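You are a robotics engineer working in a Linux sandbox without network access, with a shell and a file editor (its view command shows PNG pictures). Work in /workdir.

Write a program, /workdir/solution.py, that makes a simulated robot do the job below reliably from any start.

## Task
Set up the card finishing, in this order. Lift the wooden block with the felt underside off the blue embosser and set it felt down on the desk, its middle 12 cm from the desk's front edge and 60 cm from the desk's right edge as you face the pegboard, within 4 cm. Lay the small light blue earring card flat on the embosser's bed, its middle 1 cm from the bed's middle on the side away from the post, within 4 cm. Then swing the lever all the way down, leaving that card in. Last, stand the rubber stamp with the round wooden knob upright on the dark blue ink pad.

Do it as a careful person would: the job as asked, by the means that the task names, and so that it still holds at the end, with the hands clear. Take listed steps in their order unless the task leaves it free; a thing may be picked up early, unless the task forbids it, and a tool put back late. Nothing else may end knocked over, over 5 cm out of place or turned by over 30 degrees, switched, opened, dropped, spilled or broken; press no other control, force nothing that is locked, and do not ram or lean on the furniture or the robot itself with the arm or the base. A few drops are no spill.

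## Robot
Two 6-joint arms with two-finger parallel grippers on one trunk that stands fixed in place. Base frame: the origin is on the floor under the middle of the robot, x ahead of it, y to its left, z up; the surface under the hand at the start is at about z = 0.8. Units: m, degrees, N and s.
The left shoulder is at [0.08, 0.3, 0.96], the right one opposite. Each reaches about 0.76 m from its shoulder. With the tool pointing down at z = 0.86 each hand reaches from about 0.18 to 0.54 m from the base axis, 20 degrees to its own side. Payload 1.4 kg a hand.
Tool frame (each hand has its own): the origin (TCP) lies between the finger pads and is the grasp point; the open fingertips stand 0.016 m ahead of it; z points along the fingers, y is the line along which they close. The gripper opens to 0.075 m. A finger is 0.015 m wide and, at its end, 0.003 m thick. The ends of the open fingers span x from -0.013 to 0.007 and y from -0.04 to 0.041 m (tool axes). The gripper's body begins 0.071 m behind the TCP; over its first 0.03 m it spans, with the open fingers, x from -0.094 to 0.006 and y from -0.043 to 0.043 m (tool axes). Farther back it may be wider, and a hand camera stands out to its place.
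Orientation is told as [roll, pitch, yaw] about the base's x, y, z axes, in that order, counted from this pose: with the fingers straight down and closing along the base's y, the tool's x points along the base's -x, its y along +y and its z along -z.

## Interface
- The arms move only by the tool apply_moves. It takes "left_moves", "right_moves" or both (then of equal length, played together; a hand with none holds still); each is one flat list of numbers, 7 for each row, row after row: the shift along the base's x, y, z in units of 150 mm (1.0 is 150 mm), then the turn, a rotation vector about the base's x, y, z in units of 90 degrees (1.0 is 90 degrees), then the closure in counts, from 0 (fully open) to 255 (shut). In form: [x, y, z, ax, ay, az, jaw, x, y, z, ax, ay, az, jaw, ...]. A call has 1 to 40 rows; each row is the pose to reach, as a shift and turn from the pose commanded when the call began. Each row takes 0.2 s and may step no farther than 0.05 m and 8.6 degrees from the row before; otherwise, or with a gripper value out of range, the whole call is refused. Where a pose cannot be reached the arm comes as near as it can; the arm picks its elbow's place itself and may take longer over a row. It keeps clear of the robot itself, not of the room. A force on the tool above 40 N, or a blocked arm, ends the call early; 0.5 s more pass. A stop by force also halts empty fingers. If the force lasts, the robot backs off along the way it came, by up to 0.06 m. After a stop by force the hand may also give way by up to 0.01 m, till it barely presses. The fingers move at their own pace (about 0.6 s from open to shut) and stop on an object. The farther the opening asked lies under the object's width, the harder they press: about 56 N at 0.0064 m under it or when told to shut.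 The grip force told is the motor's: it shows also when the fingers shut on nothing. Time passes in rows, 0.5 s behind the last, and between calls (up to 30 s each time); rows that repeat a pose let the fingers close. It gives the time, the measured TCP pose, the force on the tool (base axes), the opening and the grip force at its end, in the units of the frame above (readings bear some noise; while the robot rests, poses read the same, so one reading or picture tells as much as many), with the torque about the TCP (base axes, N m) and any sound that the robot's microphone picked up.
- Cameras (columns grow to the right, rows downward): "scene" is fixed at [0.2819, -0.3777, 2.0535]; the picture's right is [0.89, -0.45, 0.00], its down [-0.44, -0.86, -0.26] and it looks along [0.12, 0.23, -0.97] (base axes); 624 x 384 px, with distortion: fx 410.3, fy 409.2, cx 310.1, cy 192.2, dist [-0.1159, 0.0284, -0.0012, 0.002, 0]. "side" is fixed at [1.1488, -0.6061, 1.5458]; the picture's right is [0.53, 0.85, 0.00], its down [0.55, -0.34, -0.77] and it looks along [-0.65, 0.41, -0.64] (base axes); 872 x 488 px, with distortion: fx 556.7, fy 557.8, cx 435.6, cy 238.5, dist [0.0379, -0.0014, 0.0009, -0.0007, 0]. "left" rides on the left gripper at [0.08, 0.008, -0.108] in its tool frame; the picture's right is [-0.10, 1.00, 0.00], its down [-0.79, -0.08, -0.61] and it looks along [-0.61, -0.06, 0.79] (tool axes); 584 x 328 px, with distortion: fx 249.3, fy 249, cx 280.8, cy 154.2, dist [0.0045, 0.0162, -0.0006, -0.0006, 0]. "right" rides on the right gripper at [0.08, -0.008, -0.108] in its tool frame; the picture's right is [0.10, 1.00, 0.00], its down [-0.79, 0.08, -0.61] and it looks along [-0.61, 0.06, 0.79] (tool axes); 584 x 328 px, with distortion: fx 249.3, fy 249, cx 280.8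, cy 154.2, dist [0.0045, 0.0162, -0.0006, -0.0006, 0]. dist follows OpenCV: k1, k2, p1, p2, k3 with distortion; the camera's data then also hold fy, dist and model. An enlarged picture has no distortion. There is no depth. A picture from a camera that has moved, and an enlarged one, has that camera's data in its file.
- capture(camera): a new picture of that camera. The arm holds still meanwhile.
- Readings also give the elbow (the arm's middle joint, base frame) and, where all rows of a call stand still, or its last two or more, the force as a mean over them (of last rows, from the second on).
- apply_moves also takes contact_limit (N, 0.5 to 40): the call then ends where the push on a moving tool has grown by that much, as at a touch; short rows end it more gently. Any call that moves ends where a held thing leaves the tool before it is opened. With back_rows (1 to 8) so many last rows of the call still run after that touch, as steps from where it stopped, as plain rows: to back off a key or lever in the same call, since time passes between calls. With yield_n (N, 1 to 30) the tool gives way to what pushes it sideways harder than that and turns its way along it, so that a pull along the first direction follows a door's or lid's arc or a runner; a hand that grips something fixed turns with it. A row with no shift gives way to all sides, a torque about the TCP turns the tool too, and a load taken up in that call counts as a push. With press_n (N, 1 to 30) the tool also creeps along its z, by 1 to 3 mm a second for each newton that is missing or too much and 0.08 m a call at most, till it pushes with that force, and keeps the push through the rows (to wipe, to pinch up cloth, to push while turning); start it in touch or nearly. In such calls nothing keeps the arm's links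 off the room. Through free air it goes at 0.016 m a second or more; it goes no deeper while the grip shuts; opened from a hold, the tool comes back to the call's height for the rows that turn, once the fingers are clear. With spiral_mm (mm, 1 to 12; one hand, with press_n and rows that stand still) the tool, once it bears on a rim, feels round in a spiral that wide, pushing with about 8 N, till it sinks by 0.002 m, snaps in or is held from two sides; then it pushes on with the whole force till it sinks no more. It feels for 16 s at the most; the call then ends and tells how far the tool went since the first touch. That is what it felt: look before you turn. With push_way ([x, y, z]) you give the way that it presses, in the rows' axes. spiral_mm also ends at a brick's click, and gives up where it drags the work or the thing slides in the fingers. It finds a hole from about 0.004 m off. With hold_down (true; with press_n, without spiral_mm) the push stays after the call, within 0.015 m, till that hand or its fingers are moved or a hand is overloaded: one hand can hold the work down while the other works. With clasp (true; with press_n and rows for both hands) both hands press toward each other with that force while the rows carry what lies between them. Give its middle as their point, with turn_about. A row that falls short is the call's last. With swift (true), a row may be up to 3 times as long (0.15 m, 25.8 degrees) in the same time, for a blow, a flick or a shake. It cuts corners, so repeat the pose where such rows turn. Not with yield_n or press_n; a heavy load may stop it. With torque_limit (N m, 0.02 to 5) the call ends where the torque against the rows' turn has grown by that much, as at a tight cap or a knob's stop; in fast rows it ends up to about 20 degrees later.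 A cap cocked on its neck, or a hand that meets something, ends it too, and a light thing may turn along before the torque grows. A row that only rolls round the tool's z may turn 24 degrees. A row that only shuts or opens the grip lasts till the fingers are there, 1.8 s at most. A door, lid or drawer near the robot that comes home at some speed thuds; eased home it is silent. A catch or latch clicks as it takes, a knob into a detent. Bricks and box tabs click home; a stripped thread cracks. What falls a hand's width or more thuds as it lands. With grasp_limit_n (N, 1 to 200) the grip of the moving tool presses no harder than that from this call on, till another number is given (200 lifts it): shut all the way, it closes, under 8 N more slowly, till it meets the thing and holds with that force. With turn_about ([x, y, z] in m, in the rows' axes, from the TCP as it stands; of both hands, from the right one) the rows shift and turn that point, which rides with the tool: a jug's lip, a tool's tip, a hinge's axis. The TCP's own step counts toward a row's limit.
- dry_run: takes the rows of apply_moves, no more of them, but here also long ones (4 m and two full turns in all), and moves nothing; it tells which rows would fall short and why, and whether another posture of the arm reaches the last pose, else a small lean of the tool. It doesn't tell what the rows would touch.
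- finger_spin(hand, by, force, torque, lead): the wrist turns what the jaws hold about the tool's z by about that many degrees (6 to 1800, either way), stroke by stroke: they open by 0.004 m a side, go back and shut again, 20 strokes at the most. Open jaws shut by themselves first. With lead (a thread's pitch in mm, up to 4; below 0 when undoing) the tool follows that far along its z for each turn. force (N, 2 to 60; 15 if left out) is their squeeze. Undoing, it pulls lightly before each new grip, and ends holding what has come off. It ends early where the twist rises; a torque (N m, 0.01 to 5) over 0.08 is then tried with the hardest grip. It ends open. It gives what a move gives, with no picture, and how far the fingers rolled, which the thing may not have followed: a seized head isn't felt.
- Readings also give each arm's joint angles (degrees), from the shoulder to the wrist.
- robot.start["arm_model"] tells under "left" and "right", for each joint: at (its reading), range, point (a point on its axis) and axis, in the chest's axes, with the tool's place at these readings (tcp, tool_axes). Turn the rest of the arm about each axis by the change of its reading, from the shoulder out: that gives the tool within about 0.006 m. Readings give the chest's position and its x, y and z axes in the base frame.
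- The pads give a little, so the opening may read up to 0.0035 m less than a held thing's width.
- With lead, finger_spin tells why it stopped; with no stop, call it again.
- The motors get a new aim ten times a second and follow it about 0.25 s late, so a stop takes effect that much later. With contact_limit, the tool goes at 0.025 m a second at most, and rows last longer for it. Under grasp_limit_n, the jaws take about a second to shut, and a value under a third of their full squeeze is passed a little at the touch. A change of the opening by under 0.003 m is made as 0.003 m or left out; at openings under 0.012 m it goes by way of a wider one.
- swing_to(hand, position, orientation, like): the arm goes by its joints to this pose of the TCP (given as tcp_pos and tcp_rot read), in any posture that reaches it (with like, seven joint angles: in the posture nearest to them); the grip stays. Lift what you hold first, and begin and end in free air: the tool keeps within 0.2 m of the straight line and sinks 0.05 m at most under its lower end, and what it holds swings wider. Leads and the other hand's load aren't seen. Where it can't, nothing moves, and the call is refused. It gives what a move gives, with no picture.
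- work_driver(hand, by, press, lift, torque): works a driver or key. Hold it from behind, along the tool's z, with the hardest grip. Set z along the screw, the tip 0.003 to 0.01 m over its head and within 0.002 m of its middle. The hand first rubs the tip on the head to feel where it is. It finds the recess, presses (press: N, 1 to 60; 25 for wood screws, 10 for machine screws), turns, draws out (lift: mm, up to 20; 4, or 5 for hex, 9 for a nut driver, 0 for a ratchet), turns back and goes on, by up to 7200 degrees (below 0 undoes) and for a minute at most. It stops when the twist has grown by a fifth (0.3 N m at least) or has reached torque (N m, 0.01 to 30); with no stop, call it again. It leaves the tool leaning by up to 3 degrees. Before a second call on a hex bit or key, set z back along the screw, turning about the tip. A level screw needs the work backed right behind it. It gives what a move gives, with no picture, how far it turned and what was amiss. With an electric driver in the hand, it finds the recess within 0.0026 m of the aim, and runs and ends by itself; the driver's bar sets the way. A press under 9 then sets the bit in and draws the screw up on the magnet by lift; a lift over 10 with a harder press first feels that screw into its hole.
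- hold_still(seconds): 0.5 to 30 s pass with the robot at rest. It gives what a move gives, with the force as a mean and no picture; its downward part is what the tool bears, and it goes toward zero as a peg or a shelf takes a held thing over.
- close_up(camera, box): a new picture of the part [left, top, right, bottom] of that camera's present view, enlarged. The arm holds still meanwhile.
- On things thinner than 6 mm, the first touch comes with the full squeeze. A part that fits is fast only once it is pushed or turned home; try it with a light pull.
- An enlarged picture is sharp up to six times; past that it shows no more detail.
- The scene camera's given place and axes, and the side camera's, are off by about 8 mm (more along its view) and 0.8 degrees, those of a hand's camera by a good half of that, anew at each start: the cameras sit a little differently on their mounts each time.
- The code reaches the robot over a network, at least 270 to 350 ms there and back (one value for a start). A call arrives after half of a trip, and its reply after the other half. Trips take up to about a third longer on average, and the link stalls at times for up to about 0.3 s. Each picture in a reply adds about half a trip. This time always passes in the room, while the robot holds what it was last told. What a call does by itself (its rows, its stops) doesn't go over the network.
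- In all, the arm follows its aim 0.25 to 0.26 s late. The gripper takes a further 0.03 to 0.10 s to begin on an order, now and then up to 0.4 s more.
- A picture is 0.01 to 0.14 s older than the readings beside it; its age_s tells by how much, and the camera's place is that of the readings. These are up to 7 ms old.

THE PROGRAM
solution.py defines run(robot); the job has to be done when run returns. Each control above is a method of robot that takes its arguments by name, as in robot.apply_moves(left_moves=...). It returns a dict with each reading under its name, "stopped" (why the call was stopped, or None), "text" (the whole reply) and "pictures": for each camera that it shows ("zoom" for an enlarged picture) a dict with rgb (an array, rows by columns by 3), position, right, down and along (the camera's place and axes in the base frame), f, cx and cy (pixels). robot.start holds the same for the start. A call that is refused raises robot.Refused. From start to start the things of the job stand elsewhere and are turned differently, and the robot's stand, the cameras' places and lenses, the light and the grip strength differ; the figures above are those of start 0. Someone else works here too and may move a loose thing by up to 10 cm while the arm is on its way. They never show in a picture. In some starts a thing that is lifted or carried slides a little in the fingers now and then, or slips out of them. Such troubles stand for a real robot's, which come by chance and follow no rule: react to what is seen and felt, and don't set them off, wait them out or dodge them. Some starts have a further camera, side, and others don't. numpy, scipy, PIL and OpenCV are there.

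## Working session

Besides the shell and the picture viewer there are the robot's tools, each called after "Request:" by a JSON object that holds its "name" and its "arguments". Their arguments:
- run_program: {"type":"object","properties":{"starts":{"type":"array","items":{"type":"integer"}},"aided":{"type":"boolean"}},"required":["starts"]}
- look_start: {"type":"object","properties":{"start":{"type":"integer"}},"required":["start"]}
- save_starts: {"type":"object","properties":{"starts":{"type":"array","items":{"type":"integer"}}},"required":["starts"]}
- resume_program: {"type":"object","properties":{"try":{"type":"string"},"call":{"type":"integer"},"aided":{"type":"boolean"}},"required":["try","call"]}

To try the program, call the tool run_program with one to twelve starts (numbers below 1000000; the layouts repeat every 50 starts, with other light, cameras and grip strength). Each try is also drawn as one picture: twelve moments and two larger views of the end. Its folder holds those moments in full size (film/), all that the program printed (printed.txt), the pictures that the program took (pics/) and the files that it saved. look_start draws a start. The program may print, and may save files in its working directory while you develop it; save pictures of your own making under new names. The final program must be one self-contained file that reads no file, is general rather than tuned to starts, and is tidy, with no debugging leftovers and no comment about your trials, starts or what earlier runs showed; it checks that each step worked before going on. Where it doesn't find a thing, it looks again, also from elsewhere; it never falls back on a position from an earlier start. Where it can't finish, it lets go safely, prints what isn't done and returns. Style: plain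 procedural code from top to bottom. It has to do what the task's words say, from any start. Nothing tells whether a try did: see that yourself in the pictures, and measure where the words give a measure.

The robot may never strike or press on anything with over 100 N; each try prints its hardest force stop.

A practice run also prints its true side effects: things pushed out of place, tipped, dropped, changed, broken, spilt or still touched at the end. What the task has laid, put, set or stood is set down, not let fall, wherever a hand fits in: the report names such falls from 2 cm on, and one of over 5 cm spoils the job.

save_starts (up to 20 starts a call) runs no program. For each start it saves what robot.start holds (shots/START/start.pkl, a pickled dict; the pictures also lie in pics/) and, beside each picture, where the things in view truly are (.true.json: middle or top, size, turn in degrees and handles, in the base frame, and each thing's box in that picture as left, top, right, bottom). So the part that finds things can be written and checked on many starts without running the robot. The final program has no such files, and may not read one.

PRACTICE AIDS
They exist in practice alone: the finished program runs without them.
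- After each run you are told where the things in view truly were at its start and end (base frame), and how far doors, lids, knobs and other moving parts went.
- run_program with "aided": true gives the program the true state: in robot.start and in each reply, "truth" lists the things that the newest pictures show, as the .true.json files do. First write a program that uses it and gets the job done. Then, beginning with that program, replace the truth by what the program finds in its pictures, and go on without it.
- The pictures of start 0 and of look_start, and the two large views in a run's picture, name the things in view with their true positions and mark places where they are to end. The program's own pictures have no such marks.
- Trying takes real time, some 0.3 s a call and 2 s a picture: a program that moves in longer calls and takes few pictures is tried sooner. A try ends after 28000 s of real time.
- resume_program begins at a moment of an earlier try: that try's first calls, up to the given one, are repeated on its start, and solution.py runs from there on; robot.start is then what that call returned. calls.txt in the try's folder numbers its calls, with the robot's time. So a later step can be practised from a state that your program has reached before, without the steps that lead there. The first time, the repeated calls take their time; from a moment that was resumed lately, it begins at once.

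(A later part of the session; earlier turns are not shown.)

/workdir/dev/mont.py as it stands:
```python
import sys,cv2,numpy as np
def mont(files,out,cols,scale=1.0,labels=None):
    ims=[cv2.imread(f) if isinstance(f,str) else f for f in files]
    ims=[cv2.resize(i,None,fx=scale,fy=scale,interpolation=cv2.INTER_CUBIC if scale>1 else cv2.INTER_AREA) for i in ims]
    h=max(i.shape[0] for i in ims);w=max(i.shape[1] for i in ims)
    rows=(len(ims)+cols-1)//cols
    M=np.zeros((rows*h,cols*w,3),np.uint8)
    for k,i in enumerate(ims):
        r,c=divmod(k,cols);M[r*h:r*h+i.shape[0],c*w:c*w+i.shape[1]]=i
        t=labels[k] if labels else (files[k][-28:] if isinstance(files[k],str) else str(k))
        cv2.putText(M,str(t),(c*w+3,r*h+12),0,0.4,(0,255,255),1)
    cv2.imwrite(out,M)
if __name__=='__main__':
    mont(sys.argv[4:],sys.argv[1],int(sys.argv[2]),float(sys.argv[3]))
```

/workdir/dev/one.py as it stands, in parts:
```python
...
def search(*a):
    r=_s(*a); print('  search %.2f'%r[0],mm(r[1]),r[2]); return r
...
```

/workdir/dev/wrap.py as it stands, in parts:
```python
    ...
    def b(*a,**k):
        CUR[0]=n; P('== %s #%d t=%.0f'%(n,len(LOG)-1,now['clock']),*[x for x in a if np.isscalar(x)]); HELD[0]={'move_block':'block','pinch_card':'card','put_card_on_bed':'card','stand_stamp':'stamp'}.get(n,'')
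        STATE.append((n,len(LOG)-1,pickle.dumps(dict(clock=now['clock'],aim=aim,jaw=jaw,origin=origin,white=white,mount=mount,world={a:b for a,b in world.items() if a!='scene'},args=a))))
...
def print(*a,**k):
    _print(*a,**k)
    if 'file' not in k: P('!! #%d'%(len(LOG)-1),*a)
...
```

```bash
cd /workdir && sed -n 1,420p src/d_task.py
```

```text
# ---------------------------------------------------------------- finding things

def capture(camera):
    return read_colours(call('capture', camera=camera)['pictures'][camera], camera)


def front_x(y):
    point, way = world['front']
    return point[0] + (y - point[1]) * way[0] / way[1]


def read_layout():
    """Finds the things in the fixed camera's last picture."""
    picture = dict(world['scene'], position=world['scene']['position'] + world['shift'])
    middle = np.array([front_x(0) + 0.19, 0, DESK_Z])
    world['embosser'] = locate(picture, 'embosser', middle, (0.16, 0.4))
    world['block'] = world['embosser'] and locate(picture, 'block', placed(world['embosser'], BED_Z * UP), 0.08)
    if not world['block'] or box_distance(world['block']['at'], ['embosser']) > 0.005:
        world['block'] = locate(picture, 'block', middle - [0, 0.25, 0], (0.17, 0.22))
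    world['pad'] = locate(unhidden(picture, 'pad'), 'pad', middle, (0.19, 0.55))
    world['stamp'] = locate(unhidden(picture, 'stamp'), 'stamp', middle + [0, 0.2, 0], (0.17, 0.3))
    world['card'] = locate(unhidden(picture, 'card'), 'card', middle - [0.02, 0.25, 0], (0.18, 0.45))


def seek(name):
    """Looks for a thing with the hands' cameras if the fixed one has missed it; gives it or None."""
    for hand, y in (('right', -0.12), ('left', 0.2), ('right', -0.45)):
        if not world[name]:
            travel(hand, np.array([front_x(y), y, DESK_Z + 0.22]), down(0, 3))
            middle = np.array([front_x(y) + 0.16, y, DESK_Z])
            world[name] = locate(unhidden(capture(hand), name), name, middle, (0.16, 0.22))
            park(hand)
    return world[name]


def overview():
    """A picture of the fixed camera with the arms out of the way."""
    for hand in ('left', 'right'):
        park(hand)
    world['scene'] = capture('scene')
    return world['scene']


def survey(*needed):
    """Looks over the desk and makes sure of the needed things."""
    overview()
    read_layout()
    for name in needed:
        seek(name)
        known(name)


def known(name):
    if not world.get(name):
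        raise RuntimeError(f'no sight of the {name}' + (' edge' if name in ('front', 'right') else ''))
    return world[name]


def look(hand, name, reach=0.12, height_doubt=0.008):
    """Finds a thing with the hand's camera, near where it was last seen."""
    near = known(name)['at']
    for _ in range(3):      # the exposure varies from picture to picture
        picture = capture(hand)
        world[name] = locate(unhidden(picture, name), name, near, reach, height_doubt)
        if name == 'embosser' and not (world[name] and world[name]['agree'] > 0.68):
            world[name] = locate_tilted(picture, name, near) or world[name]
        if world[name]:
            break
    return known(name), picture


def look_at_embosser():
    post = known('embosser')['at'] + [-0.07, -0.08, 0.1]
    rot = choose('right', [post], [down(50, lean) for lean in (15, 25, 35)], OPEN, OBSTACLES, 0.05)
    travel('right', post - 0.05 * rot[:, 2], rot)
    grip('right', OPEN)
    return look('right', 'embosser')


def close_in(hand, name, grasp_pose, back=0.08):
    """Looks at a thing from behind its grasp pose till the hand stands in line with it; gives that pose."""
    position, rot = grasp_pose(known(name))
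    travel(hand, position - back * rot[:, 2], rot)
    for distance in (0.6 * back, None, None, None):
        position, rot = grasp_pose(look(hand, name)[0])
        here, turned = pose(hand)
        aside = np.linalg.norm(np.cross(position - here, rot[:, 2]))
        if distance is None and aside < 0.012 and np.linalg.norm(turn_vector(rot @ turned.T)) < 8:
            return position, rot
        if aside > 0.025:
            rise(hand, here[2] + 0.03)
            travel(hand, position - back * rot[:, 2], rot)
        else:
            move(hand, position - 0.6 * back * rot[:, 2], rot)
    raise RuntimeError(f'the {name} does not hold still')


def look_round():
    """Finds the desk's edges, and lines the fixed camera up with the right hand's."""
    hand, world['shift'] = 'right', np.zeros(3)
    picture = overview()
    world['front'] = desk_edge(picture, np.array([0.3, 0.6, DESK_Z]), heading(-90), 1.3, 0.2)
    way = known('front')[1]
    inward = np.cross(UP, way)
    right = desk_edge(picture, np.array([front_x(-0.85) + 0.02, -0.85, DESK_Z]), inward, 0.35, 0.3)
    survey('embosser')
    seen = world['embosser']['at']
    shift = (look_at_embosser()[0]['at'] - seen) * [1, 1, 0]
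    if np.linalg.norm(shift) > 0.06:
        raise RuntimeError('the embosser has been moved')
    world['shift'], world['front'] = shift, (world['front'][0] + shift, way)
    world['right'] = right and (right[0] + shift, right[1])
    read_layout()

    # From before the desk, the fixed camera takes the lower rim of the top for its edge.
    y = world['embosser']['at'][1] - 0.3
    travel(hand, np.array([front_x(y) + 0.08, y, DESK_Z + 0.06]), down(-90))
    edge = desk_edge(capture(hand), np.array([front_x(y + 0.06), y + 0.06, DESK_Z]), way, 0.16, 0.05)
    if edge and (edge[0] - world['front'][0]) @ inward > 0.008:
        world['front'] = edge[0], way
    for y in (-0.6, -0.68):
        if not world['right']:
            travel(hand, np.array([front_x(y) + 0.03, y, DESK_Z + 0.2]), down(-50, 10))
            world['right'] = desk_edge(capture(hand), np.array([front_x(y) + 0.02, -0.88, DESK_Z]), inward, 0.3, 0.2)
    known('right')


def take(hand, name, position, rot, width):
    """Grasps a thing and notes where it can be put back."""
    move(hand, position, rot, step=0.01, within=0.004)
    grip(hand, 0, force=30)
    if not holds(hand, width):
        raise RuntimeError(f'the fingers missed the {name}')
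    origin[hand] = pose(hand)


def release(hand, opening):
    origin.pop(hand, None)
    grip(hand, opening)


# ---------------------------------------------------------------- the block

def block_goal():
    """12 cm from the desk's front edge and 60 cm from its right edge."""
    point, way = world['front']
    return point + way * (way @ (world['right'][0] - point) - 0.6) + 0.12 * np.cross(UP, way)


def block_grasp(block):
    yaw = half_turn(block['yaw'] - 60) + 60
    level = DESK_Z + BED_Z * (box_distance(at_height(block['at'], DESK_Z + 0.005), ['embosser']) < 0.005)
    for flip, lean in itertools.product((0, -180), (45, 50, 55, 30, 15, 0)):
        rot = down(yaw + flip, lean)
        offset = 0.027 * UP + 0.007 * rot[:, 0] * [1, 1, 0]
        if fits('right', [at_height(block['at'], level) + offset], rot, 0.065, ['embosser', 'stamp']):
            return block['at'] + offset, rot
    raise RuntimeError('no way to get the hand to the block')


def carry_block(goal):
    hand = 'right'
    grip(hand, 0.065)
    position, rot = close_in(hand, 'block', block_grasp)
    take(hand, 'block', position, rot, 0.039)
    world.pop('block stood', None)
    offset = pose(hand)[0] - world['block']['at']
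    twist = next((twist for twist in (0, 30, -30, 60, -60, 90, -90)
                  if solve(hand, goal + offset, turn([0, 0, twist]) @ rot)[1] > 5), 0)
    target, target_rot = goal + turn([0, 0, twist]) @ offset, turn([0, 0, twist]) @ rot
    lifted = at_height(pose(hand)[0], target[2] + 0.036)
    move(hand, lifted, rot, step=0.008, within=0.005)
    via = way_round(lifted, target, ['pad', 'stamp'], 0.055)
    move(hand, at_height(via, lifted[2]), target_rot, step=0.02)
    move(hand, target + 0.024 * UP, target_rot, step=0.015, within=0.005)
    set_down(hand, target, target_rot)
    release(hand, 0.065)


def block_in_place():
    """Whether the block stands at its place and has not been shifted since it was first seen there."""
    at = world['block']['at']
    return apart(at, block_goal()) < 0.025 and apart(at, world.setdefault('block stood', at)) < 0.01


def move_block():
    survey('embosser', 'block')
    if block_in_place():
        return
    if world['card'] and apart(world['card']['at'], block_goal()) < 0.075:
        slide_card_near_edge()
        survey('embosser', 'block')
    carry_block(block_goal())
    survey('block')
    if not block_in_place():
        raise RuntimeError('the block is not at its place')


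# ---------------------------------------------------------------- the card

PINCH_Y = -0.6      # beside the robot, where the right hand has room in front of the desk


def pad_on(point, rot):
    """The TCP that brings the lowest spot of the shut fingertips to a point."""
    return point - rot @ (TIP + [0.002, 0, 0])


def drag(hand, point, shift, rot, within):
    """Presses the shut fingertips lightly on a point of the card and draws it along."""
    press = dict(hold=0, press_n=3, push_way=[0, 0, -1])
    move(hand, pad_on(point, rot) + 0.008 * UP, rot, step=0.012, within=0.004)
    start_aim = aim[hand][0]
    try:
        play(hand, [aim[hand]] * 8, **press)
        start = fingertip(hand)
        if abs(start[2] - point[2]) > 0.015:
            raise RuntimeError('the fingertips did not land on the card')
        for gain in (1, 0.7, 0.7, 0.7, 0.7, 0.7, 0.7):
            left = (start + shift - fingertip(hand)) * [1, 1, 0]
            if np.linalg.norm(left) < within:
                break
            play(hand, line(hand, aim[hand][0] + gain * left, aim[hand][1], 0.015), **press)
        slack = start_aim + (fingertip(hand) - start) * [1, 1, 0]
        play(hand, line(hand, slack + 0.006 * UP, aim[hand][1], 0.015), hold=0)
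    finally:
        play(hand, line(hand, aim[hand][0] + 0.07 * UP, aim[hand][1], 0.02), hold=0)
        reset_aim(hand)


def fingertip(hand):
    position, rot = pose(hand)
    return position + rot @ TIP


def slide_card_near_edge():
    """The card is too thin to be picked off the desk, so it is first slid to the front edge."""
    hand = 'right'
    grip(hand, 0)
    for _ in range(14):
        card = known('card')['at']
        goal = np.array([front_x(PINCH_Y) + 0.05, PINCH_Y, card[2]])
        leg = way_round(card, goal, OBSTACLES, 0.055) - card
        longest = 0.08 if apart(card, shoulder(hand)) > 0.53 else 0.25      # far out, the hand has to lean low
        ahead = card + leg * longest / max(np.linalg.norm(leg), longest)
        stations = np.linspace(card, ahead, 4) + 0.016 * UP
        yaws = (0, -30, 30, 60, 90) if card[1] > -0.4 else (-45, 0)
        orientations = [down(yaw, lean) for yaw in yaws for lean in range(0, 50, 8)]
        try:
            rot = choose(hand, stations, orientations, 0, OBSTACLES)
        except RuntimeError:
            rot = choose(hand, stations[[0, -1]], orientations, 0, ['embosser', 'stamp'])
        travel(hand, pad_on(card, rot) - 0.06 * rot[:, 2], rot)
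        seen = look(hand, 'card')[0]['at']
        if abs(seen[1] - goal[1]) < 0.025 and seen[0] < goal[0] + 0.025:
            return
        if apart(seen, card) < 0.03 and in_reach(hand, seen + 0.016 * UP, rot):
            shift = ahead - at_height(seen, ahead[2])
            drag(hand, seen - 0.006 * shift / np.linalg.norm(shift), shift, rot, 0.012)
            world['card']['at'] = seen + shift
    raise RuntimeError('the card does not follow the fingers')


def get_card_ready():
    """Slides the card aside while the desk is still clear of the block."""
    survey('embosser', 'card')
    slide_card_near_edge()


def slide_card_over_edge():
    """Slides the card till a part of it juts out; gives how far inside the edge its middle lies."""
    lean = world['view lean'] = 20 - world.get('view lean', 20)      # each new attempt views it past another glare
    hand, rot = 'right', down(-90, lean)
    grip(hand, 0)
    for _ in range(6):
        near = known('card')['at']
        travel(hand, np.array([front_x(near[1]) + 0.08, near[1] + 0.02, DESK_Z]) - 0.08 * rot[:, 2], rot)
        card, picture = look(hand, 'card')
        if abs(card['at'][1] - PINCH_Y) > 0.045:
            raise RuntimeError('the card has been moved')
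        behind = np.array([front_x(card['at'][1]), card['at'][1] + 0.09, card['at'][2]])
        edge = desk_edge(without(levelled(picture, card['tilt']), 'card'), behind, heading(-90), 0.22, 0.04)
        if edge is None:
            raise RuntimeError("the desk's edge is not in sight")
        inward = np.cross(UP, edge[1])
        inside = (card['at'] - edge[0]) @ inward
        extent = ((placed(card, SHAPES['card'][0][1]) - card['at']) @ inward).max()
        wanted = np.clip(extent - 0.019, 0.006, 0.011)
        if inside < wanted + 0.0035:
            return inside
        shift = -inward * (inside - wanted if inside < 0.06 else inside - 0.035)
        drag(hand, card['at'] + 0.009 * inward, shift, rot, 0.002)
        card['at'] = card['at'] + shift
    raise RuntimeError('the card does not come over the edge')


def pinch_card(inside):
    """Takes the jutting part by its faces; gives the card's corners in the tool frame."""
    hand = 'right'
    yaw = np.interp(front_x(PINCH_Y), (0.24, 0.34), (0, 10))      # keeps the wrist within its range
    rot = sideways(yaw, 12)
    grip(hand, 0.036)
    travel(hand, known('card')['at'] + [-0.04, 0, 0.11], rot)
    for height in (0.075, None):
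        card, picture = look(hand, 'card', 0.07, 0.02)
        corners = placed(card, SHAPES['card'][0][1])
        jut = np.maximum(card['at'][0] - inside - corners[:, 0], 0) + 1e-6
        target = np.array([card['at'][0] - inside - 0.017, np.average(corners[:, 1], weights=jut), card['at'][2] + 0.006])
        if height:
            rot = turn([*np.clip(card['tilt'], -7, 7), 0]) @ rot
            move(hand, target + [-0.015, 0, height], rot)
    move(hand, target + [-0.04, 0, 0.045], rot)
    move(hand, target - 0.035 * heading(yaw), rot, step=0.012, within=0.004)
    move(hand, target, rot, step=0.006, within=0.003)
    grip(hand, 0, force=20)
    for _ in range(3):
        if now[hand + '_finger_gap'] > 0.004:                     # a fingertip has caught on the desk
            move(hand, pose(hand)[0] - 0.002 * heading(yaw), rot, step=0.002)
    origin[hand] = target + [0.075, 0, 0.012], sideways(yaw, 40)
    held = (corners - at_height(pose(hand)[0], card['at'][2])) @ sideways(yaw, 0)
    move(hand, target + [0.005, 0, 0.018], rot, step=0.006)
    move(hand, target + [0.06, 0, 0.035], sideways(yaw, 25), step=0.012)
    return held


def put_card_on_bed(held):
    hand, dip = 'right', 30
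    length = held[:, 2].max()
    spot = placed(world['embosser'], CARD_SPOT)
    carry_z = DESK_Z + 0.028 + length * np.sin(np.radians(45))
    block = known('block')['at']
    move(hand, np.array([front_x(PINCH_Y) + 0.14, PINCH_Y + 0.04, carry_z]), sideways(-5, 45), step=0.02)
    move(hand, np.array([block[0] + 0.07, block[1] - 0.05, carry_z]), sideways(15, 45), step=0.025)
    yaw = world['embosser']['yaw'] + 42
    move(hand, at_height(spot + [-0.035, -0.09, 0], carry_z + 0.005), sideways(yaw, 38), step=0.02)
    embosser, _ = look(hand, 'embosser')
    level = turn([*embosser['tilt'], 0])
    flat = held.mean(axis=0) @ sideways(yaw, 0).T
    far_end = placed(embosser, CARD_SPOT) - flat + length * heading(yaw)
    rot = sideways(yaw, dip)
    target = far_end - length * rot[:, 2]
    move(hand, target - 0.03 * heading(yaw) + 0.012 * UP, level @ rot, step=0.012)
    move(hand, target + 0.008 * UP, level @ rot, step=0.008, within=0.004)
    move(hand, target - 0.002 * UP, level @ rot, step=0.004)
    release(hand, 0.022)
    tip = fingertip(hand)
    steep = level @ sideways(yaw, 55)
    move(hand, tip - 0.028 * heading(yaw) + 0.003 * UP - steep @ TIP, steep, step=0.004)
    world['card'] = dict(at=placed(embosser, CARD_SPOT), yaw=0)
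    rise(hand, DESK_Z + 0.11)


def card_on_bed():
    """Whether the card is on the bed; if it lies well off its spot there, it is first slid to it."""
    hand = 'right'
    for _ in range(4):
        embosser, picture = look_at_embosser()
        card = card_on_plate(picture, embosser)
        if card is None:
            return False
        world['card'], shift = card, (placed(embosser, CARD_SPOT) - card['at']) * [1, 1, 0]
        if np.linalg.norm(shift) < 0.024:
            return True
        shift *= 1 - 0.008 / np.linalg.norm(shift)
        point = card['at'] - [0.006, 0.006, 0]
        rot = choose(hand, [at_height(p, DESK_Z + BED_Z + 0.016) for p in (point, point + shift)],
                     [down(yaw, lean) for lean in range(15, 65, 8) for yaw in (60, 90, 30, 0)], 0, OBSTACLES)
        grip(hand, 0)
        travel(hand, pad_on(point, rot) - 0.06 * rot[:, 2], rot)
        drag(hand, point, shift, rot, 0.005)
    raise RuntimeError('the card does not come to its spot on the bed')


def lay_card():
    survey('embosser', 'block')
    if (world.get('card lifted') or not world['card']) and card_on_bed():
        return
    if not seek('card'):
        carry_block(block_goal() + [0.1, -0.06, 0])      # it may be standing on the card
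        survey('card')
    slide_card_near_edge()
    move_block()                                         # in case it has been shifted
    seek('card')
    inside = slide_card_over_edge()
    world['card lifted'] = True
    put_card_on_bed(pinch_card(inside))
    if not card_on_bed():
        raise RuntimeError('the card is not on the bed')


# ---------------------------------------------------------------- the lever

INWARD = 0.002       # the aim lies on the post's side of the ridge, where a miss doesn't slide off the lever
ASTRIDE = 0.008      # the opening with which the fingertips sit astride the handle's ridge
DOWN = 40.5          # the least angle that the readings give for the lever at its stop
SAG = 0.00022        # by how many metres a newton the readings overrate a push downward


def over_handle(hand, tip, yaw, angle):
    """The orientation for pushing on the lever at this angle: the fingers close along it.

    The hand leans as little as it can across the handle's ridge; while the
    load is still light, it gains reach by leaning along the ridge instead.
    """
    side = np.sign(shoulder(hand)[1])
    cant = np.interp(angle, (0, 30), (18, -3))
    roll = min(90, side * (bearing(hand, tip + [0, 0.047 * side, 0]) - yaw) + 108 + 0.35 * cant)
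    for lean in range(0, 45):
        rot = turn([0, 0, yaw]) @ turn([0, -lean, 0]) @ turn([-side * cant, 0, 0]) @ down(side * roll)
        angles, room = solve(hand, tip + 0.008 * UP - rot @ TIP, rot)
        if room > 0 and angles[3] > 30:
            return rot
    raise RuntimeError('the lever is out of reach')


def pushing(hand, tip, rot, force):
    """The pose to command, so far beyond the real one that the soft joints push with this force."""
    angles = solve(hand, tip - rot @ TIP, rot)[0]
    _, _, axes, points = chain(hand, angles)
    return chain(hand, angles + np.degrees(np.cross(axes, tip - points) @ force / STIFFNESS))[:2]
```

```bash
cd /workdir && sed -n '421,$p' src/d_task.py; cat dev/wrap.py
```

```text
def reach_handle(hand, inward):
    """Brings the fingertips down astride the handle's ridge, by so much nearer to the post."""
    ridge = placed(world['embosser'], RIDGE)
    rot = over_handle(hand, ridge + 0.04 * UP, world['embosser']['yaw'], 0)
    travel(hand, ridge + 0.04 * UP - rot @ TIP, rot)
    for height in (0.02, 0.012, -0.005):
        embosser, _ = look(hand, 'embosser', 0.12 if height > 0.015 else 0.02)
        ridge = placed(embosser, RIDGE + [inward, 0, 0])
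        rot = over_handle(hand, ridge + max(height, 0.012) * UP, embosser['yaw'], 0)
        move(hand, ridge + height * UP - rot @ TIP, rot, step=0.008, within=0.002 if height > 0 else None)


def stroke(hand, arm, *legs):
    """Pushes on the lever at the end of an arm from its pivot, through legs from one force and angle to another.

    Gives the angle reached, and how far the fingertips have slid outward along the arm.
    """
    yaw = world['embosser']['yaw']
    pivot, axis = placed(world['embosser'], PIVOT), heading(yaw - 90)
    path = []
    for force, angle in np.vstack([np.linspace(*leg) for leg in legs]):
        tip = pivot + turn(angle * axis) @ arm
        way = turn(np.interp(angle, (0, 30), (-4, 1)) * axis) @ -UP
        path.append(pushing(hand, tip, over_handle(hand, tip, yaw, angle), force * way))
    play(hand, line(hand, *path[0], 0.012) + path[1:], hold=1)
    offset = fingertip(hand) + SAG * force * UP - pivot
    offset -= (offset - arm) @ axis * axis
    return (np.degrees(np.arctan2(np.cross(arm, offset) @ axis, arm @ offset)),
            np.linalg.norm(offset) - np.linalg.norm(arm))


def seat_fingers(hand):
    """Wedges the fingertips lightly on the ridge; gives the arm from the lever's pivot to them."""
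    inward = INWARD
    for _ in range(5):
        reach_handle(hand, inward)
        embosser = world['embosser']
        pivot, ridge = placed(embosser, PIVOT), placed(embosser, RIDGE)
        angle, _ = stroke(hand, fingertip(hand) - pivot, [(2, 0), (8, 0), 7])
        arm, wedged = fingertip(hand) + SAG * 8 * UP - pivot, now[hand + '_gripper_force'] > 0.8
        beyond = (fingertip(hand) - ridge) @ heading(embosser['yaw'])
        with contextlib.suppress(RuntimeError):      # ease off, or the robot takes the handle for a held thing
            stroke(hand, arm, [(4, 0), (-1, 0), 3])
        if wedged and angle < 8:
            return arm
        inward += -0.003 if beyond > 0 else 0.003
        leave_lever(hand)
    raise RuntimeError('the fingertips find no seat on the handle')


def press_lever(hand, arm):
    """Swings the lever in one stroke, pushes harder till it gives no more, and lets it come back."""
    angle, slid = stroke(hand, arm, [(1, 0), (15, 0), 7], [(16, 0), (26, 45), 27], [(26, 45), (26, 45), 2])
    before, force = 0, 26
    while np.linalg.norm(now[hand + '_contact_force']) < 29:      # from a harder push the robot backs off by itself
        if angle > 56 or slid < -0.022 or now[hand + '_contact_force'][2] < 10:
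            raise RuntimeError('the fingertips slid off the handle')
        if angle < before + 0.7 and angle > DOWN or force > 35:
            stroke(hand, arm, [(force, 45), (21, 45), 6], [(21, 44), (12, 0), 24], [(10, 0), (-3, 0), 6])
            break
        try:
            before, (angle, slid) = angle, stroke(hand, arm, [(force, 45), (force + 2.5, 45), 3])
        except RuntimeError as stop:
            if 'blocked' in str(stop):                            # the arm has given all it has
                break
            raise
        force += 2.5
    if angle < DOWN:
        raise RuntimeError('the lever does not go all the way down')


def leave_lever(hand):
    reset_aim(hand)
    rise(hand, placed(world['embosser'], RIDGE)[2] + 0.05)


def swing_lever():
    """Two fingertips astride the handle's ridge push nearly straight down, so the embosser can't slide."""
    survey('embosser')
    hand = 'left' if world['embosser']['at'][1] > 0.025 else 'right'
    grip(hand, ASTRIDE)
    try:
        press_lever(hand, seat_fingers(hand))
    finally:
        leave_lever(hand)


# ---------------------------------------------------------------- the stamp

KNOB_Z, PAD_Z = 0.061, 0.015


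def stamp_grasp(stamp):
    """A pose to take the knob in, from which the hand can also line the stamp up with the pad."""
    knob, over_pad = stamp['at'] + KNOB_Z * UP, at_height(known('pad')['at'], DESK_Z + PAD_Z + KNOB_Z)
    twist = half_turn(world['pad']['yaw'] - stamp['yaw'])
    middle = (bearing('left', knob) + bearing('left', over_pad) - twist) / 2
    for lean, change in itertools.product(range(10, 55, 8), (0, 20, -20, 40, -40)):
        rot = down(middle + change, lean)
        if (fits('left', [knob], rot, 0.055, ['embosser'])
                and fits('left', [over_pad], turn([0, 0, twist]) @ rot, 0.055, ['embosser'])):
            return knob, rot
    raise RuntimeError('no way to carry the stamp to the pad')


def see_stamp_and_pad(hand, stamp):
    """Finds both in one picture, the stamp near where it should be; either may come out as None."""
    picture = capture(hand)
    world['stamp'] = stamp
    return (locate(unhidden(picture, 'stamp'), 'stamp', stamp['at'], 0.03),
            locate(unhidden(picture, 'pad'), 'pad', world['pad']['at'], 0.12))


def stamp_on_pad(hand):
    stamp, pad = see_stamp_and_pad(hand, world['stamp'])
    return stamp and pad and all(np.abs((stamp['at'] - pad['at']) @ turn([0, 0, pad['yaw']]))[:2] < (0.018, 0.014))


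def carry_stamp(hand):
    """Brings the held stamp over the pad, upright and in line with it; gives the pose that stands it there."""
    (here, rot), stamp, pad = pose(hand), world['stamp'], world['pad']
    foot, yaw = rot.T @ (stamp['at'] - here), stamp['yaw']
    height = here[2] + 0.013 + PAD_Z * (apart(stamp['at'], pad['at']) > 0.03)
    move(hand, at_height(here, height), rot, step=0.008)
    for _ in range(5):
        twist = half_turn(pad['yaw'] - yaw)
        via = way_round(pose(hand)[0], at_height(pad['at'], height), ['embosser'], 0.04)
        if apart(via, pad['at']) > 0.05:
            move(hand, via, turn([0, 0, twist / 2]) @ rot, step=0.02)
        rot, yaw = turn([0, 0, twist]) @ rot, yaw + twist
        short = 0.045 * rot[:, 2]      # from so much short of the pad, the camera sees both its ends
        move(hand, at_height(pad['at'] - short - rot @ foot, height), rot, step=0.02, within=0.004)
        here = pose(hand)[0]
        stamp, pad = see_stamp_and_pad(hand, dict(at=here + rot @ foot, yaw=yaw))
        world['pad'] = pad
        known('pad')
        lean = np.zeros(3)
        if stamp:
            lean[:2] = pad['tilt'] - stamp['tilt']
            rot = turn(lean * (np.linalg.norm(lean) > 6)) @ rot
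            foot, yaw = rot.T @ (stamp['at'] - here), stamp['yaw']
        if apart(here + rot @ foot, pad['at'] - short) < 0.015 and np.linalg.norm(lean) < 10:
            return pad['at'] + PAD_Z * UP - rot @ foot, rot
    raise RuntimeError('the stamp does not line up with the pad')


def stand_stamp():
    hand = 'left'
    survey('embosser', 'pad', 'stamp')
    grip(hand, 0.055)
    position, rot = close_in(hand, 'stamp', stamp_grasp)
    if apart(world['stamp']['at'], world['pad']['at']) < 0.04 and stamp_on_pad(hand):
        return
    take(hand, 'stamp', position, rot, 0.029)
    target, rot = carry_stamp(hand)
    move(hand, at_height(target, pose(hand)[0][2]), rot, step=0.008, within=0.003)
    set_down(hand, target, rot)
    release(hand, 0.055)
    move(hand, pose(hand)[0] - 0.05 * rot[:, 2], rot, step=0.012)
    world['stamp'] = dict(at=world['pad']['at'] + PAD_Z * UP, yaw=world['pad']['yaw'])
    if not stamp_on_pad(hand):
        raise RuntimeError('the stamp does not stand on the pad')


# ---------------------------------------------------------------- the job

def let_go():
    """After trouble: puts back what a hand still holds, and takes the hands up."""
    for hand in ('left', 'right'):
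        try:
            reset_aim(hand)
            if hand in origin:
                position, rot = origin[hand]
                move(hand, at_height(position, max(position[2], pose(hand)[0][2])), rot, step=0.02)
                set_down(hand, position, rot)
        except (RuntimeError, robot.Refused) as trouble:
            print(f'While letting go: {trouble}')
        try:
            if now[hand + '_finger_gap'] > 0.012 or hand in origin:
                release(hand, min(now[hand + '_finger_gap'] + 0.025, OPEN))
            rise(hand, DESK_Z + 0.13)
        except (RuntimeError, robot.Refused) as trouble:
            print(f'While letting go: {trouble}')


def succeeds(step, attempts):
    for _ in range(attempts):
        try:
            step()
            return True
        except (RuntimeError, robot.Refused) as trouble:
            print(f'{step.__name__}: {trouble}')
            let_go()
    return False


def set_up(given):
    global robot
    robot = given
    for state in (now, aim, jaw, origin, white, mount, world):
        state.clear()
    now.update(robot.start)
    for hand in ('left', 'right'):
        aim[hand], jaw[hand] = pose(hand), OPEN
    for camera, picture in robot.start['pictures'].items():
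        white[camera] = desk_colour(picture['rgb'])
        read_colours(picture, camera)


def run(given):
    set_up(given)
    steps = [(look_round, 'find the things'), (get_card_ready, "slide the card to the desk's edge"),
             (move_block, 'set the block on the desk'), (lay_card, 'lay the card on the bed'),
             (swing_lever, 'swing the lever down'), (stand_stamp, 'stand the stamp on the ink pad'),
             (move_block, 'make sure of the block')]
    while steps and succeeds(steps[0][0], 7):
        steps.pop(0)
    succeeds(survey, 2)
    print('Not done: ' + ', '.join(words for _, words in steps) if steps else 'All done.')


# ================= dev wrapper
import functools, pickle, time, traceback, os
np.set_printoptions(precision=4, suppress=True, linewidth=220)
LOG=[]; TR={}; _f=open('log.txt','w'); STATE=[]
def P(*a): print(*a,file=_f,flush=True)
NAMES={'card':'earring card','block':'felt wiping block','pad':'ink pad','stamp':'rubber stamp','embosser':'card embosser'}
def mm(v): return '['+' '.join('%.0f'%(x*1e3) for x in v)+']'
def tru(n):
    t=TR.get(NAMES[n]); return '' if not t else '%s%s y%.0f t%s'%(n,mm(t['centre']),t['yaw'],t.get('tilt'))
_call=call
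def call(control,**k):
    o=_call(control,**k); TR.update({t['name']:t for t in o.get('truth') or []})
    LOG.append((control,k,o))
    if o.get('stopped'): P('#%d STOPPED'%(len(LOG)-1),o['stopped'])
    if 'pictures' in o and o['pictures']: k['tag']=CUR[0]; k['mount']=dict(mount); k['world']={a:(dict(b) if isinstance(b,dict) else b) for a,b in world.items() if a!='scene'}
    return o
CUR=['']
def _wrap(name,after,before=None):
    f=globals()[name]
    @functools.wraps(f)
    def g(*a,**k):
        if before: before(*a,**k)
        r=f(*a,**k)
        if after: after(r,*a,**k)
        return r
    globals()[name]=g
def _mv(r,hand,position,rot,*a,**k):
    p,R=pose(hand); P(' #%d move'%(len(LOG)-1),mm(position),'err',mm(p-position),'%.0f'%np.linalg.norm(turn_vector(R@rot.T)),'*' if k.get('within') else '', tru(HELD[0]) if HELD[0] and now[hand+'_gripper_force']>4 else '')
HELD=['']
def _loc(r,picture,name,near,*a,**k):
    t=TR.get(NAMES[name]); e=''
    if t and r: e='err '+mm(r['at']-np.r_[t['centre'][:2],t['foot_top_z'][0]])+' yaw %.0f'%half_turn(r['yaw']-t['yaw']-(90 if name in('card','embosser') else 0))
    if picture['camera']!='scene' or not r or r['agree']<.7 or (t and apart(r['at'],t['centre'])>.035): P(' #%d %s sees %s'%(len(LOG)-1,picture['camera'],name),'NONE' if not r else '%s y%.0f tilt %.0f %.0f a%.2f v%.2f %s'%(mm(r['at']),r['yaw'],*r['tilt'],r['agree'],r['visible'],e))
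    LOG[-1][1].setdefault('found',[]).append((name,r and dict(r),np.array(near)))
def _step(n):
    def b(*a,**k):
        CUR[0]=n; P('== %s #%d t=%.0f'%(n,len(LOG)-1,now['clock']),*[x for x in a if np.isscalar(x)]); HELD[0]={'move_block':'block','pinch_card':'card','put_card_on_bed':'card','stand_stamp':'stamp'}.get(n,'')
        STATE.append((n,len(LOG)-1,pickle.dumps(dict(clock=now['clock'],aim=aim,jaw=jaw,origin=origin,white=white,mount=mount,world={a:b for a,b in world.items() if a!='scene'},args=a))))
    return b
_wrap('move',_mv); _wrap('locate',_loc)
_wrap('grip',lambda r,h,o,*a,**k:P(' #%d grip %.3f ->'%(len(LOG)-1,o),now[h+'_finger_gap'],now[h+'_gripper_force'],tru(HELD[0]) if HELD[0] else ''))
_wrap('drag',lambda r,h,p,s,*a:P(' #%d drag'%(len(LOG)-1),mm(p),mm(s),tru('card')))
_wrap('travel',lambda r,h,p,R:P(' #%d travel'%(len(LOG)-1),h,mm(p),'err',mm(pose(h)[0]-p),'q',np.round(joints(h)).astype(int)))
def levlog(h):
    t=TR.get('embosser lever',{}); return '| #%d true %s %s F %s dq %s g %.1f %.0f'%(len(LOG)-1,t.get('now'),mm(t.get('pivot',[0,0])[:2]),np.round(now[h+'_contact_force']).astype(int),np.round(solve(h,*aim[h])[0]-joints(h)).astype(int)[[3,4,5]],now[h+'_finger_gap']*1e3,now[h+'_gripper_force'])
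_wrap('stroke',lambda r,h,*a:P('   push',mm(fingertip(h)),'ang %.1f slid %.1f'%(r[0],r[1]*1e3),levlog(h)))
_wrap('press_lever',lambda r,*a:P('   REACHED',r))
_wrap('card_on_plate',lambda r,p,e:P(' #%d card on plate'%(len(LOG)-1),r and (mm(r['at']-placed(e,CARD_SPOT)),r['yaw'],round(float(r['score']),2)),tru('card'),tru('embosser')))
_print=print
def print(*a,**k):
    _print(*a,**k)
    if 'file' not in k: P('!! #%d'%(len(LOG)-1),*a)
for n in [n for n in ('look_round','get_card_ready','lay_card','card_on_bed','move_block','slide_card_near_edge','slide_card_over_edge','pinch_card','put_card_on_bed','swing_lever','stand_stamp','let_go','nudge_card','raise_stamp') if n in globals()]: _wrap(n,None,_step(n))
_run=run
def run(given):
    LOG.append(('start',{},given.start)); TR.update({t['name']:t for t in given.start.get('truth') or []})
    try:
        if 'RESUME' in globals():
            src,n,steps=RESUME; global robot; import glob
            Ds=[pickle.load(open(f,'rb')) for f in glob.glob('/workdir/runs/%s*/state.pkl'%src)]
            C=[(D,pickle.loads(x[2])) for D in Ds for x in D['state'] if x[0]==n]
            D,s=min(C,key=lambda c:abs(c[1].get('clock',0)-given.start['clock']) if 'clock' in c[1] else np.abs(np.subtract(c[1]['world']['embosser']['at'][:2],(TR.get('card embosser') or TR.get('embosser lever'))['centre'][:2])).sum())
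            robot=given; now.update(given.start)
            for k in('arm_model','chest position','chest axes'): given.start[k]=D['start'][k]
            for k in('aim','jaw','origin','white','mount','world'): globals()[k].update(s.get(k,{}))
            ARGS=s['args']; exec(steps,globals(),{'ARGS':ARGS})
        elif 'ONLY' in globals():
            set_up(given); exec(ONLY,globals())
        else: _run(given)
    except Exception: P(traceback.format_exc()[-600:]); print('FAILED')
    finally:
        P('END t=%.0f'%now['clock'],*[tru(n) for n in NAMES])
        pickle.dump(dict(state=STATE,start={k:given.start[k] for k in('arm_model','chest position','chest axes')}),open('state.pkl','wb'))
        for c,k,o in LOG:
            for p in (o.get('pictures') or {}).values(): p['rgb']=cv2.imencode('.png',p['rgb'])[1]
        pickle.dump(LOG,open('log.pkl','wb'))
```

```bash
cd /workdir && ls runs | tail -32 | tr '\n' ' '; f=$(ls -d runs/039*30*); echo $f; sed -n '/== stand_stamp/,$p' $f/log.txt | cut -c1-190
```

```text
035_start6 035_start8 036_start25 036_start32 037_start0 037_start1 037_start25 037_start26 037_start29 037_start32 037_start35 037_start8 038_start10 038_start13 038_start14 038_start15 038_start17 038_start18 038_start19 038_start22 038_start23 038_start24 039_start27 039_start28 039_start30 039_start31 039_start33 039_start34 039_start36 039_start37 039_start38 039_start60 runs/039_start30
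== stand_stamp #187 t=423
 #189 travel right [112 -596 1000] err [2 0 -1] q [-80   7   0  92  72  90   0]
 #190 scene sees block NONE
 #190 scene sees card NONE
 #191 grip 0.055 -> 0.0551 0.1 stamp[431 222 839] y-69 t0
 #193 travel left [421 220 940] err [-2 2 1] q [11 22  0 86 63 94 26]
 #194 left sees stamp [419 220 801] y-73 tilt 4 -1 a0.89 v1.00 err [-12 -2 1] yaw -4
 #195 move [411 219 910] err [-0 -0 -0] 0  
 #196 left sees stamp [418 220 800] y-73 tilt 5 -3 a0.87 v1.00 err [-13 -2 0] yaw -4
 #197 move [418 220 861] err [-1 1 -2] 0 * 
 #198 grip 0.000 -> 0.0298 27.1 stamp[431 222 839] y-69 t0
 #199 move [416 221 886] err [-0 0 -2] 0  stamp[431 223 865] y-69 t0
 #200 move [466 113 886] err [-2 1 -2] 0 * stamp[473 101 864] y-127 t3
 #201 left sees stamp [473 111 818] y-136 tilt -7 -6 a0.71 v0.69 err [-0 10 -5] yaw -9
 #201 left sees pad [463 113 799] y45 tilt 2 -0 a0.98 v0.75 err [-2 7 -1] yaw -3
 #202 move [454 114 886] err [-1 0 -1] 0 * stamp[460 105 858] y-127 t10
 #203 left sees stamp [458 120 826] y45 tilt -5 -4 a0.74 v0.67 err [-2 15 12] yaw -8
 #203 left sees pad [465 114 804] y44 tilt 2 1 a0.96 v0.77 err [-0 8 4] yaw -4
!! #203 stand_stamp: a pose is out of reach
== let_go #203 t=461
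 #205 move [416 221 884] err [-1 1 -2] 1  
 #206 move [416 221 848] err [-1 -0 10] 0  
 #208 grip 0.055 -> 0.0546 0.0 
== stand_stamp #211 t=480
 #213 travel left [112 595 1000] err [1 -1 -5] q [-80   7   0  93  71  90   0]
 #214 scene sees block NONE
 #214 scene sees card NONE
 #215 grip 0.055 -> 0.0546 0.0 stamp[430 224 839] y-69 t0
 #217 travel left [421 221 940] err [-2 -0 2] q [11 22  0 87 63 94 26]
 #218 left sees stamp [417 222 803] y-73 tilt 5 -1 a0.92 v1.00 err [-13 -2 3] yaw -4
 #219 move [409 220 911] err [-0 -0 -0] 1  
 #220 left sees stamp [417 222 801] y-73 tilt 5 -3 a0.93 v1.00 err [-13 -2 1] yaw -4
 #221 move [417 222 862] err [-2 -0 -2] 0 * 
 #222 grip 0.000 -> 0.0298 27.0 stamp[430 224 839] y-69 t0
 #223 move [415 223 886] err [-1 0 -0] 0  stamp[430 225 866] y-69 t0
 #224 move [466 114 886] err [-2 1 -2] 1 * stamp[474 102 863] y-128 t3
 #225 left sees stamp [472 114 819] y43 tilt -9 -7 a0.68 v0.68 err [-2 12 -4] yaw -9
 #225 left sees pad [463 113 799] y45 tilt 3 -0 a1.00 v0.75 err [-2 7 -1] yaw -3
 #226 move [456 109 886] err [1 -1 1] 1 * stamp[463 100 859] y-125 t12
 #227 left sees stamp [461 114 829] y47 tilt -2 -3 a0.80 v0.68 err [-2 14 15] yaw -8
 #227 left sees pad [465 115 806] y44 tilt 1 1 a0.96 v0.75 err [-0 9 6] yaw -4
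 #228 move [461 109 887] err [-1 1 1] 0 * stamp[464 100 859] y-126 t13
 #229 move [461 109 868] err [-3 1 18] 1  stamp[463 100 859] y-126 t12
 #231 grip 0.055 -> 0.0547 0.1 stamp[463 105 854] y-128 t0
!! #231 stand_stamp: a pose is out of reach
== let_go #231 t=525
 #233 grip 0.075 -> 0.0748 0.1 
== stand_stamp #235 t=530
 #238 travel left [112 595 1000] err [2 0 -1] q [-80   7   0  92  72  90   0]
 #239 scene sees block NONE
 #239 scene sees card NONE
 #240 grip 0.055 -> 0.0547 0.1 stamp[463 105 854] y-128 t0
 #242 travel left [458 106 940] err [-1 4 3] q [25 40  0 57 72 90  2]
 #243 left sees stamp [458 112 814] y45 tilt 1 -0 a0.81 v1.00 err [-5 7 -1] yaw -7
 #244 move [451 116 923] err [-1 1 -2] 0  
 #245 left sees stamp [454 116 817] y43 tilt 1 -3 a0.79 v1.00 err [-9 11 2] yaw -9
 #246 left sees stamp [454 116 818] y44 tilt 1 -3 a0.79 v1.00 err [-9 11 3] yaw -8
 #246 left sees pad [462 116 800] y45 tilt 2 1 a0.94 v0.81 err [-3 10 -0] yaw -3
== move_block #246 t=555
 #249 travel left [112 595 1000] err [0 0 -1] q [-80   7   0  92  71  90   0]
 #250 scene sees block NONE
 #250 scene sees card NONE
 #251 scene sees block NONE
 #251 scene sees card NONE
!! #251 All done.
END t=567 card[511 -47 812] y81 t0 block[426 -304 817] y-92 t0 pad[465 106 807] y48 t0 stamp[463 105 854] y-128 t0 embosser[515 -50 821] y-90 t0
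```

```bash
cd /workdir && cat dev/acc.py dev/sum.py; for f in runs/03[789]*/log.txt; do awk '/== stand_stamp/{s=1} s&&/left sees stamp/{print}' $f | sed 's/.*tilt/tilt/' | cut -c1-60; done | awk '{print $4}' | sort | uniq -c | sort -k2 | tr '\n' ' '
```

```text
# end accuracy per run against the truth
exec(open('/workdir/dev/rp.py').read())
import re
for d in sorted(sum([glob.glob('/workdir/runs/%s*'%a) for a in sys.argv[1:]],[])):
    try: L=load(d.split('/')[-1])
    except Exception as e: continue
    T0={t['name']:t for t in L[0][2].get('truth') or []}; T={}
    for n,k,o in L: T.update({t['name']:t for t in o.get('truth') or []})
    if not T0: continue
    T0={**T,**T0}
    top=T0['desk front']['top']; goal=np.array([top[0]-.02,top[1]-.2])
    W=[k['world'] for n,k,o in L if 'world' in k][-1]; world.clear(); world.update(W)
    try: eg=block_goal()[:2]-goal
    except Exception: eg=np.zeros(2)
    fb=[r for n,k,o in L for nm,r,_ in k.get('found',[]) if nm=='block' and r and k.get('camera')=='scene']
    b=np.array(T['felt wiping block']['centre'][:2]); bed=np.array(T['embosser bed']['top'][:2]); c=np.array(T['earring card']['centre'][:2])
    pad=T['ink pad']; st=T['rubber stamp']; so=(np.r_[np.subtract(st['centre'],pad['centre'])[:2],0])@turn([0,0,pad['yaw']])
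    lev=max(t['now'] for n,k,o in L for t in o.get('truth') or [] if t['name']=='embosser lever')
    print(d.split('/')[-1].ljust(13),'block',mm(b-goal).ljust(9),'goal est',mm(eg).ljust(9),'seen off',mm(fb[-1]['at'][:2]-goal-eg).ljust(9),'| card',mm(c-bed+[.01,0]).ljust(9),'emb',mm(bed-T0['embosser bed']['top'][:2]).ljust(8),'lev %.1f'%lev,'| stamp',mm(so[:2]).ljust(9),'dyaw %.0f'%half_turn(st['yaw']-pad['yaw']),'z %.0f'%(st['centre'][2]*1e3),'t %.0f'%[o['clock'] for n,k,o in L if 'clock' in o][-1])
# one block per run: troubles, and the end state against the truth
import sys,glob,re,pickle,numpy as np
for d in sorted(glob.glob('/workdir/runs/%s*'%sys.argv[1])):
    t=open(d+'/log.txt').read(); print('##',d.split('/')[-1],*[re.sub(r'; the commanded.*','',l)[:120]+' |' for l in t.split('\n') if l.startswith('!!') or 'Error' in l or 'REACHED False' in l])
    if len(sys.argv)>2:
        for l in t.split('\n'):
            if re.search(sys.argv[2],l): print('    ',re.sub(' +',' ',l)[:150])
      1 a0.67       2 a0.68       2 a0.71       1 a0.73       1 a0.74       1 a0.75       1 a0.78       3 a0.79       1 a0.80       2 a0.81       1 a0.83       2 a0.84       1 a0.85       3 a0.86       2 a0.87       2 a0.88       4 a0.89       4 a0.90       2 a0.91       5 a0.92      13 a0.93       8 a0.94       7 a0.95       8 a0.96      13 a0.97      13 a0.98      16 a0.99      15 a1.00 
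```

```bash
cd /workdir && cat dev/one.py dev/rp.py; python3 dev/one.py 039_start30 201 0
```

```text
# one logged picture with the fits made now
exec(open('/workdir/dev/rp.py').read())
L=load(sys.argv[1]); i=int(sys.argv[2]); p,T=pic(L,i); name,r,near=L[i][1]['found'][int(sys.argv[3]) if len(sys.argv)>3 else 0]
print(name,'near',mm(near),'true',mm(true_pose(T,name)[0]),true_pose(T,name)[1],'mount',mount)
_fit=fit; C=[]
def fit(*a,**k):
    r=_fit(*a,**k); C.append(r); print('  from',mm(a[2]),a[3],'->',r and (mm(r['at']),round(r['yaw']),r['tilt'].round(),round(r['agree'],2),round(r['visible'],2))); return r
_s=search
def search(*a):
    r=_s(*a); print('  search %.2f'%r[0],mm(r[1]),r[2]); return r
q=unhidden(p,name); locate(q,name,near,.12); q['x']=q[SHAPES[name][0][0]]*.7+.3*q['free']
cv2.imwrite('dev/m1.png',np.hstack([show(p,[(name,r) for r in C]),show(q,key='x')]))
# replay helpers
import sys; sys.path.insert(0,'/workdir/dev')
for f in ('a_head','b_motion','c_vision','d_task'): exec(open(f'/workdir/src/{f}.py').read())
import pickle,time,glob,types
from mont import mont
np.set_printoptions(precision=3,suppress=True,linewidth=200)
NAMES={'card':'earring card','block':'felt wiping block','pad':'ink pad','stamp':'rubber stamp','embosser':'card embosser'}
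def mm(v): return '['+' '.join('%.0f'%(x*1e3) for x in v)+']'
def true_pose(T,n):
    if n=='embosser' and NAMES[n] not in T: t=T['embosser bed']; return np.r_[t['top'][:2],.8]+[.005,0,0],0
    t=T[NAMES[n]]; return np.r_[t['centre'][:2],t['foot_top_z'][0]], t['yaw']+(90 if n in('card','embosser') else 0)
def load(r):
    global robot
    d=(glob.glob('/workdir/runs/'+r) or sorted(glob.glob('/workdir/runs/'+r+'*')))[0]; L=pickle.load(open(d+'/log.pkl','rb')); S=pickle.load(open(d+'/state.pkl','rb'))
    robot=types.SimpleNamespace(start=dict(L[0][2],**S['start']),Refused=ValueError)
    if S['state']: white.update(pickle.loads(S['state'][-1][2])['white'])
    return L
def pic(L,i,cam=None):
    """restores the state at call i; gives picture, truth"""
    T={}
    for n,k,o in L[:i+1]:
        now.update(o); T.update({t['name']:t for t in o.get('truth') or []})
    n,k,o=L[i]; cam=cam or list(o['pictures'])[0]
    p=dict(o['pictures'][cam]); p['rgb']=cv2.imdecode(p['rgb'],1)
    mount.clear(); mount.update(k.get('mount',{})); world.clear(); world.update(k.get('world',{}))
    return read_colours(p,cam),T
def show(p,things=(),key=None,gamma=.7):
    im=(255*(p['rgb'][...,::-1]/255.)**gamma).astype(np.uint8) if key is None else np.dstack([(np.clip(p[key],0,1)*255).astype(np.uint8)]*3)
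    im=np.ascontiguousarray(im)
    for n,r in things:
        if not r: continue
        c=p.get('tcp',r['at']); pl=lambda X:c+(r['at']+X@turn([0,0,r['yaw']]).T-c)@turn([*r.get('tilt',(0,0)),0]).T
        for _,x in SHAPES[n]: cv2.polylines(im,[cv2.convexHull((project(p,pl(x))*8).astype(np.int32))],True,(0,255,0),1,cv2.LINE_AA,3)
    return im
def crop(im,u,h,size=250):
    s=h/(size/2); return cv2.warpAffine(im,np.array([[s,0,u[0]-h],[0,s,u[1]-h]]),(size,size),flags=cv2.WARP_INVERSE_MAP|cv2.INTER_CUBIC)
stamp near [464 112 827] true [473 101 823] -127.0 mount {'right': array([-0.   ,  0.001, -0.001]), 'left': array([0.005, 0.   , 0.001])}
  search 0.46 [470 114 827] 45.0
  from [470 114 827] 45.0 -> ('[472 113 820]', 54, array([-6., -5.]), np.float64(0.59), np.float64(0.69))
```

View /workdir/dev/m1.png

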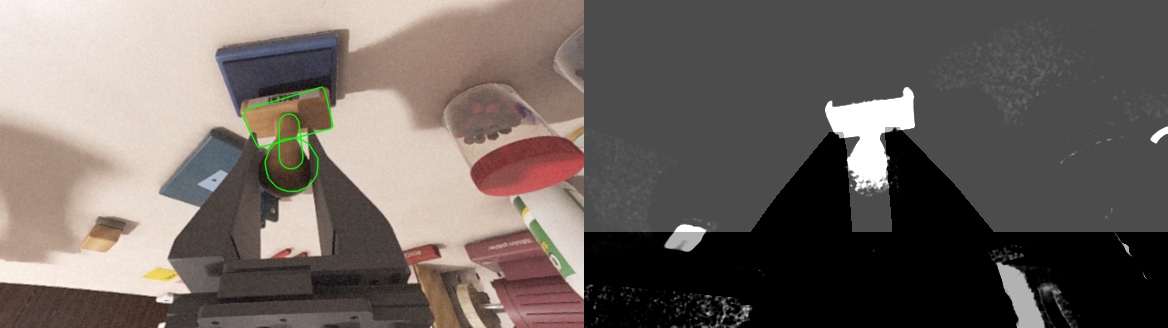

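```bash
cd /workdir && python3 - <<'E'
import glob,re,numpy as np
for d in sorted(glob.glob('runs/0[23]*')):
    try: t=open(d+'/log.txt').read().split('\n')
    except: continue
    for i,l in enumerate(t):
        m=re.search(r'move .* stamp\[.* t(\d+)',l)
        if m and i+2<len(t) and 'sees stamp' in t[i+1] and 'sees pad' in t[i+2]:
            a=re.search(r'tilt (\S+) (\S+) a(\S+) v(\S+)',t[i+1]); b=re.search(r'tilt (\S+) (\S+) a(\S+)',t[i+2])
            if a and b:
                le=np.hypot(float(a[1])-float(b[1]),float(a[2])-float(b[2]))
                if le>4.5 or int(m[1])>5: print(d,'true',m[1],'est %.0f'%le,'agree',a[3],a[4])
            else: print(d,'true',m[1],'none',bool(a),bool(b))
E
```

```text
runs/030_start12 true 2 est 7 agree 0.81 0.77
runs/030_start8 true 3 est 9 agree 0.99 0.66
runs/030_start8 true 7 est 4 agree 0.83 0.66
runs/031_start2 true 2 est 5 agree 0.89 0.67
runs/031_start21 true 2 est 5 agree 0.73 0.73
runs/031_start39 true 3 est 7 agree 0.79 0.69
runs/033_start4 true 6 est 9 agree 1.00 0.65
runs/033_start4 true 8 est 3 agree 1.00 0.65
runs/033_start7 true 5 est 5 agree 0.89 0.63
runs/035_start0 true 2 est 5 agree 0.93 0.65
runs/035_start25 true 2 none True False
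runs/035_start25 true 2 est 5 agree 0.92 0.72
runs/037_start0 true 2 est 5 agree 0.93 0.65
runs/037_start29 true 12 est 13 agree 1.00 0.69
runs/037_start29 true 9 est 3 agree 0.99 0.68
runs/037_start35 true 7 est 6 agree 0.99 0.69
runs/037_start8 true 4 est 6 agree 0.97 0.68
runs/037_start8 true 6 est 2 agree 0.97 0.67
runs/038_start13 true 3 est 9 agree 0.99 0.71
runs/038_start13 true 7 est 4 agree 0.95 0.70
runs/038_start18 true 5 est 6 agree 0.94 0.62
runs/038_start19 true 1 est 6 agree 1.00 0.66
runs/038_start22 true 3 est 8 agree 0.78 0.61
runs/038_start22 true 6 est 4 agree 0.81 0.57
runs/038_start23 true 3 est 9 agree 0.71 0.75
runs/039_start30 true 3 est 11 agree 0.71 0.69
runs/039_start30 true 10 est 9 agree 0.74 0.67
runs/039_start30 true 3 est 14 agree 0.68 0.68
runs/039_start30 true 12 est 5 agree 0.80 0.68
runs/039_start33 true 1 est 6 agree 0.99 0.67
```

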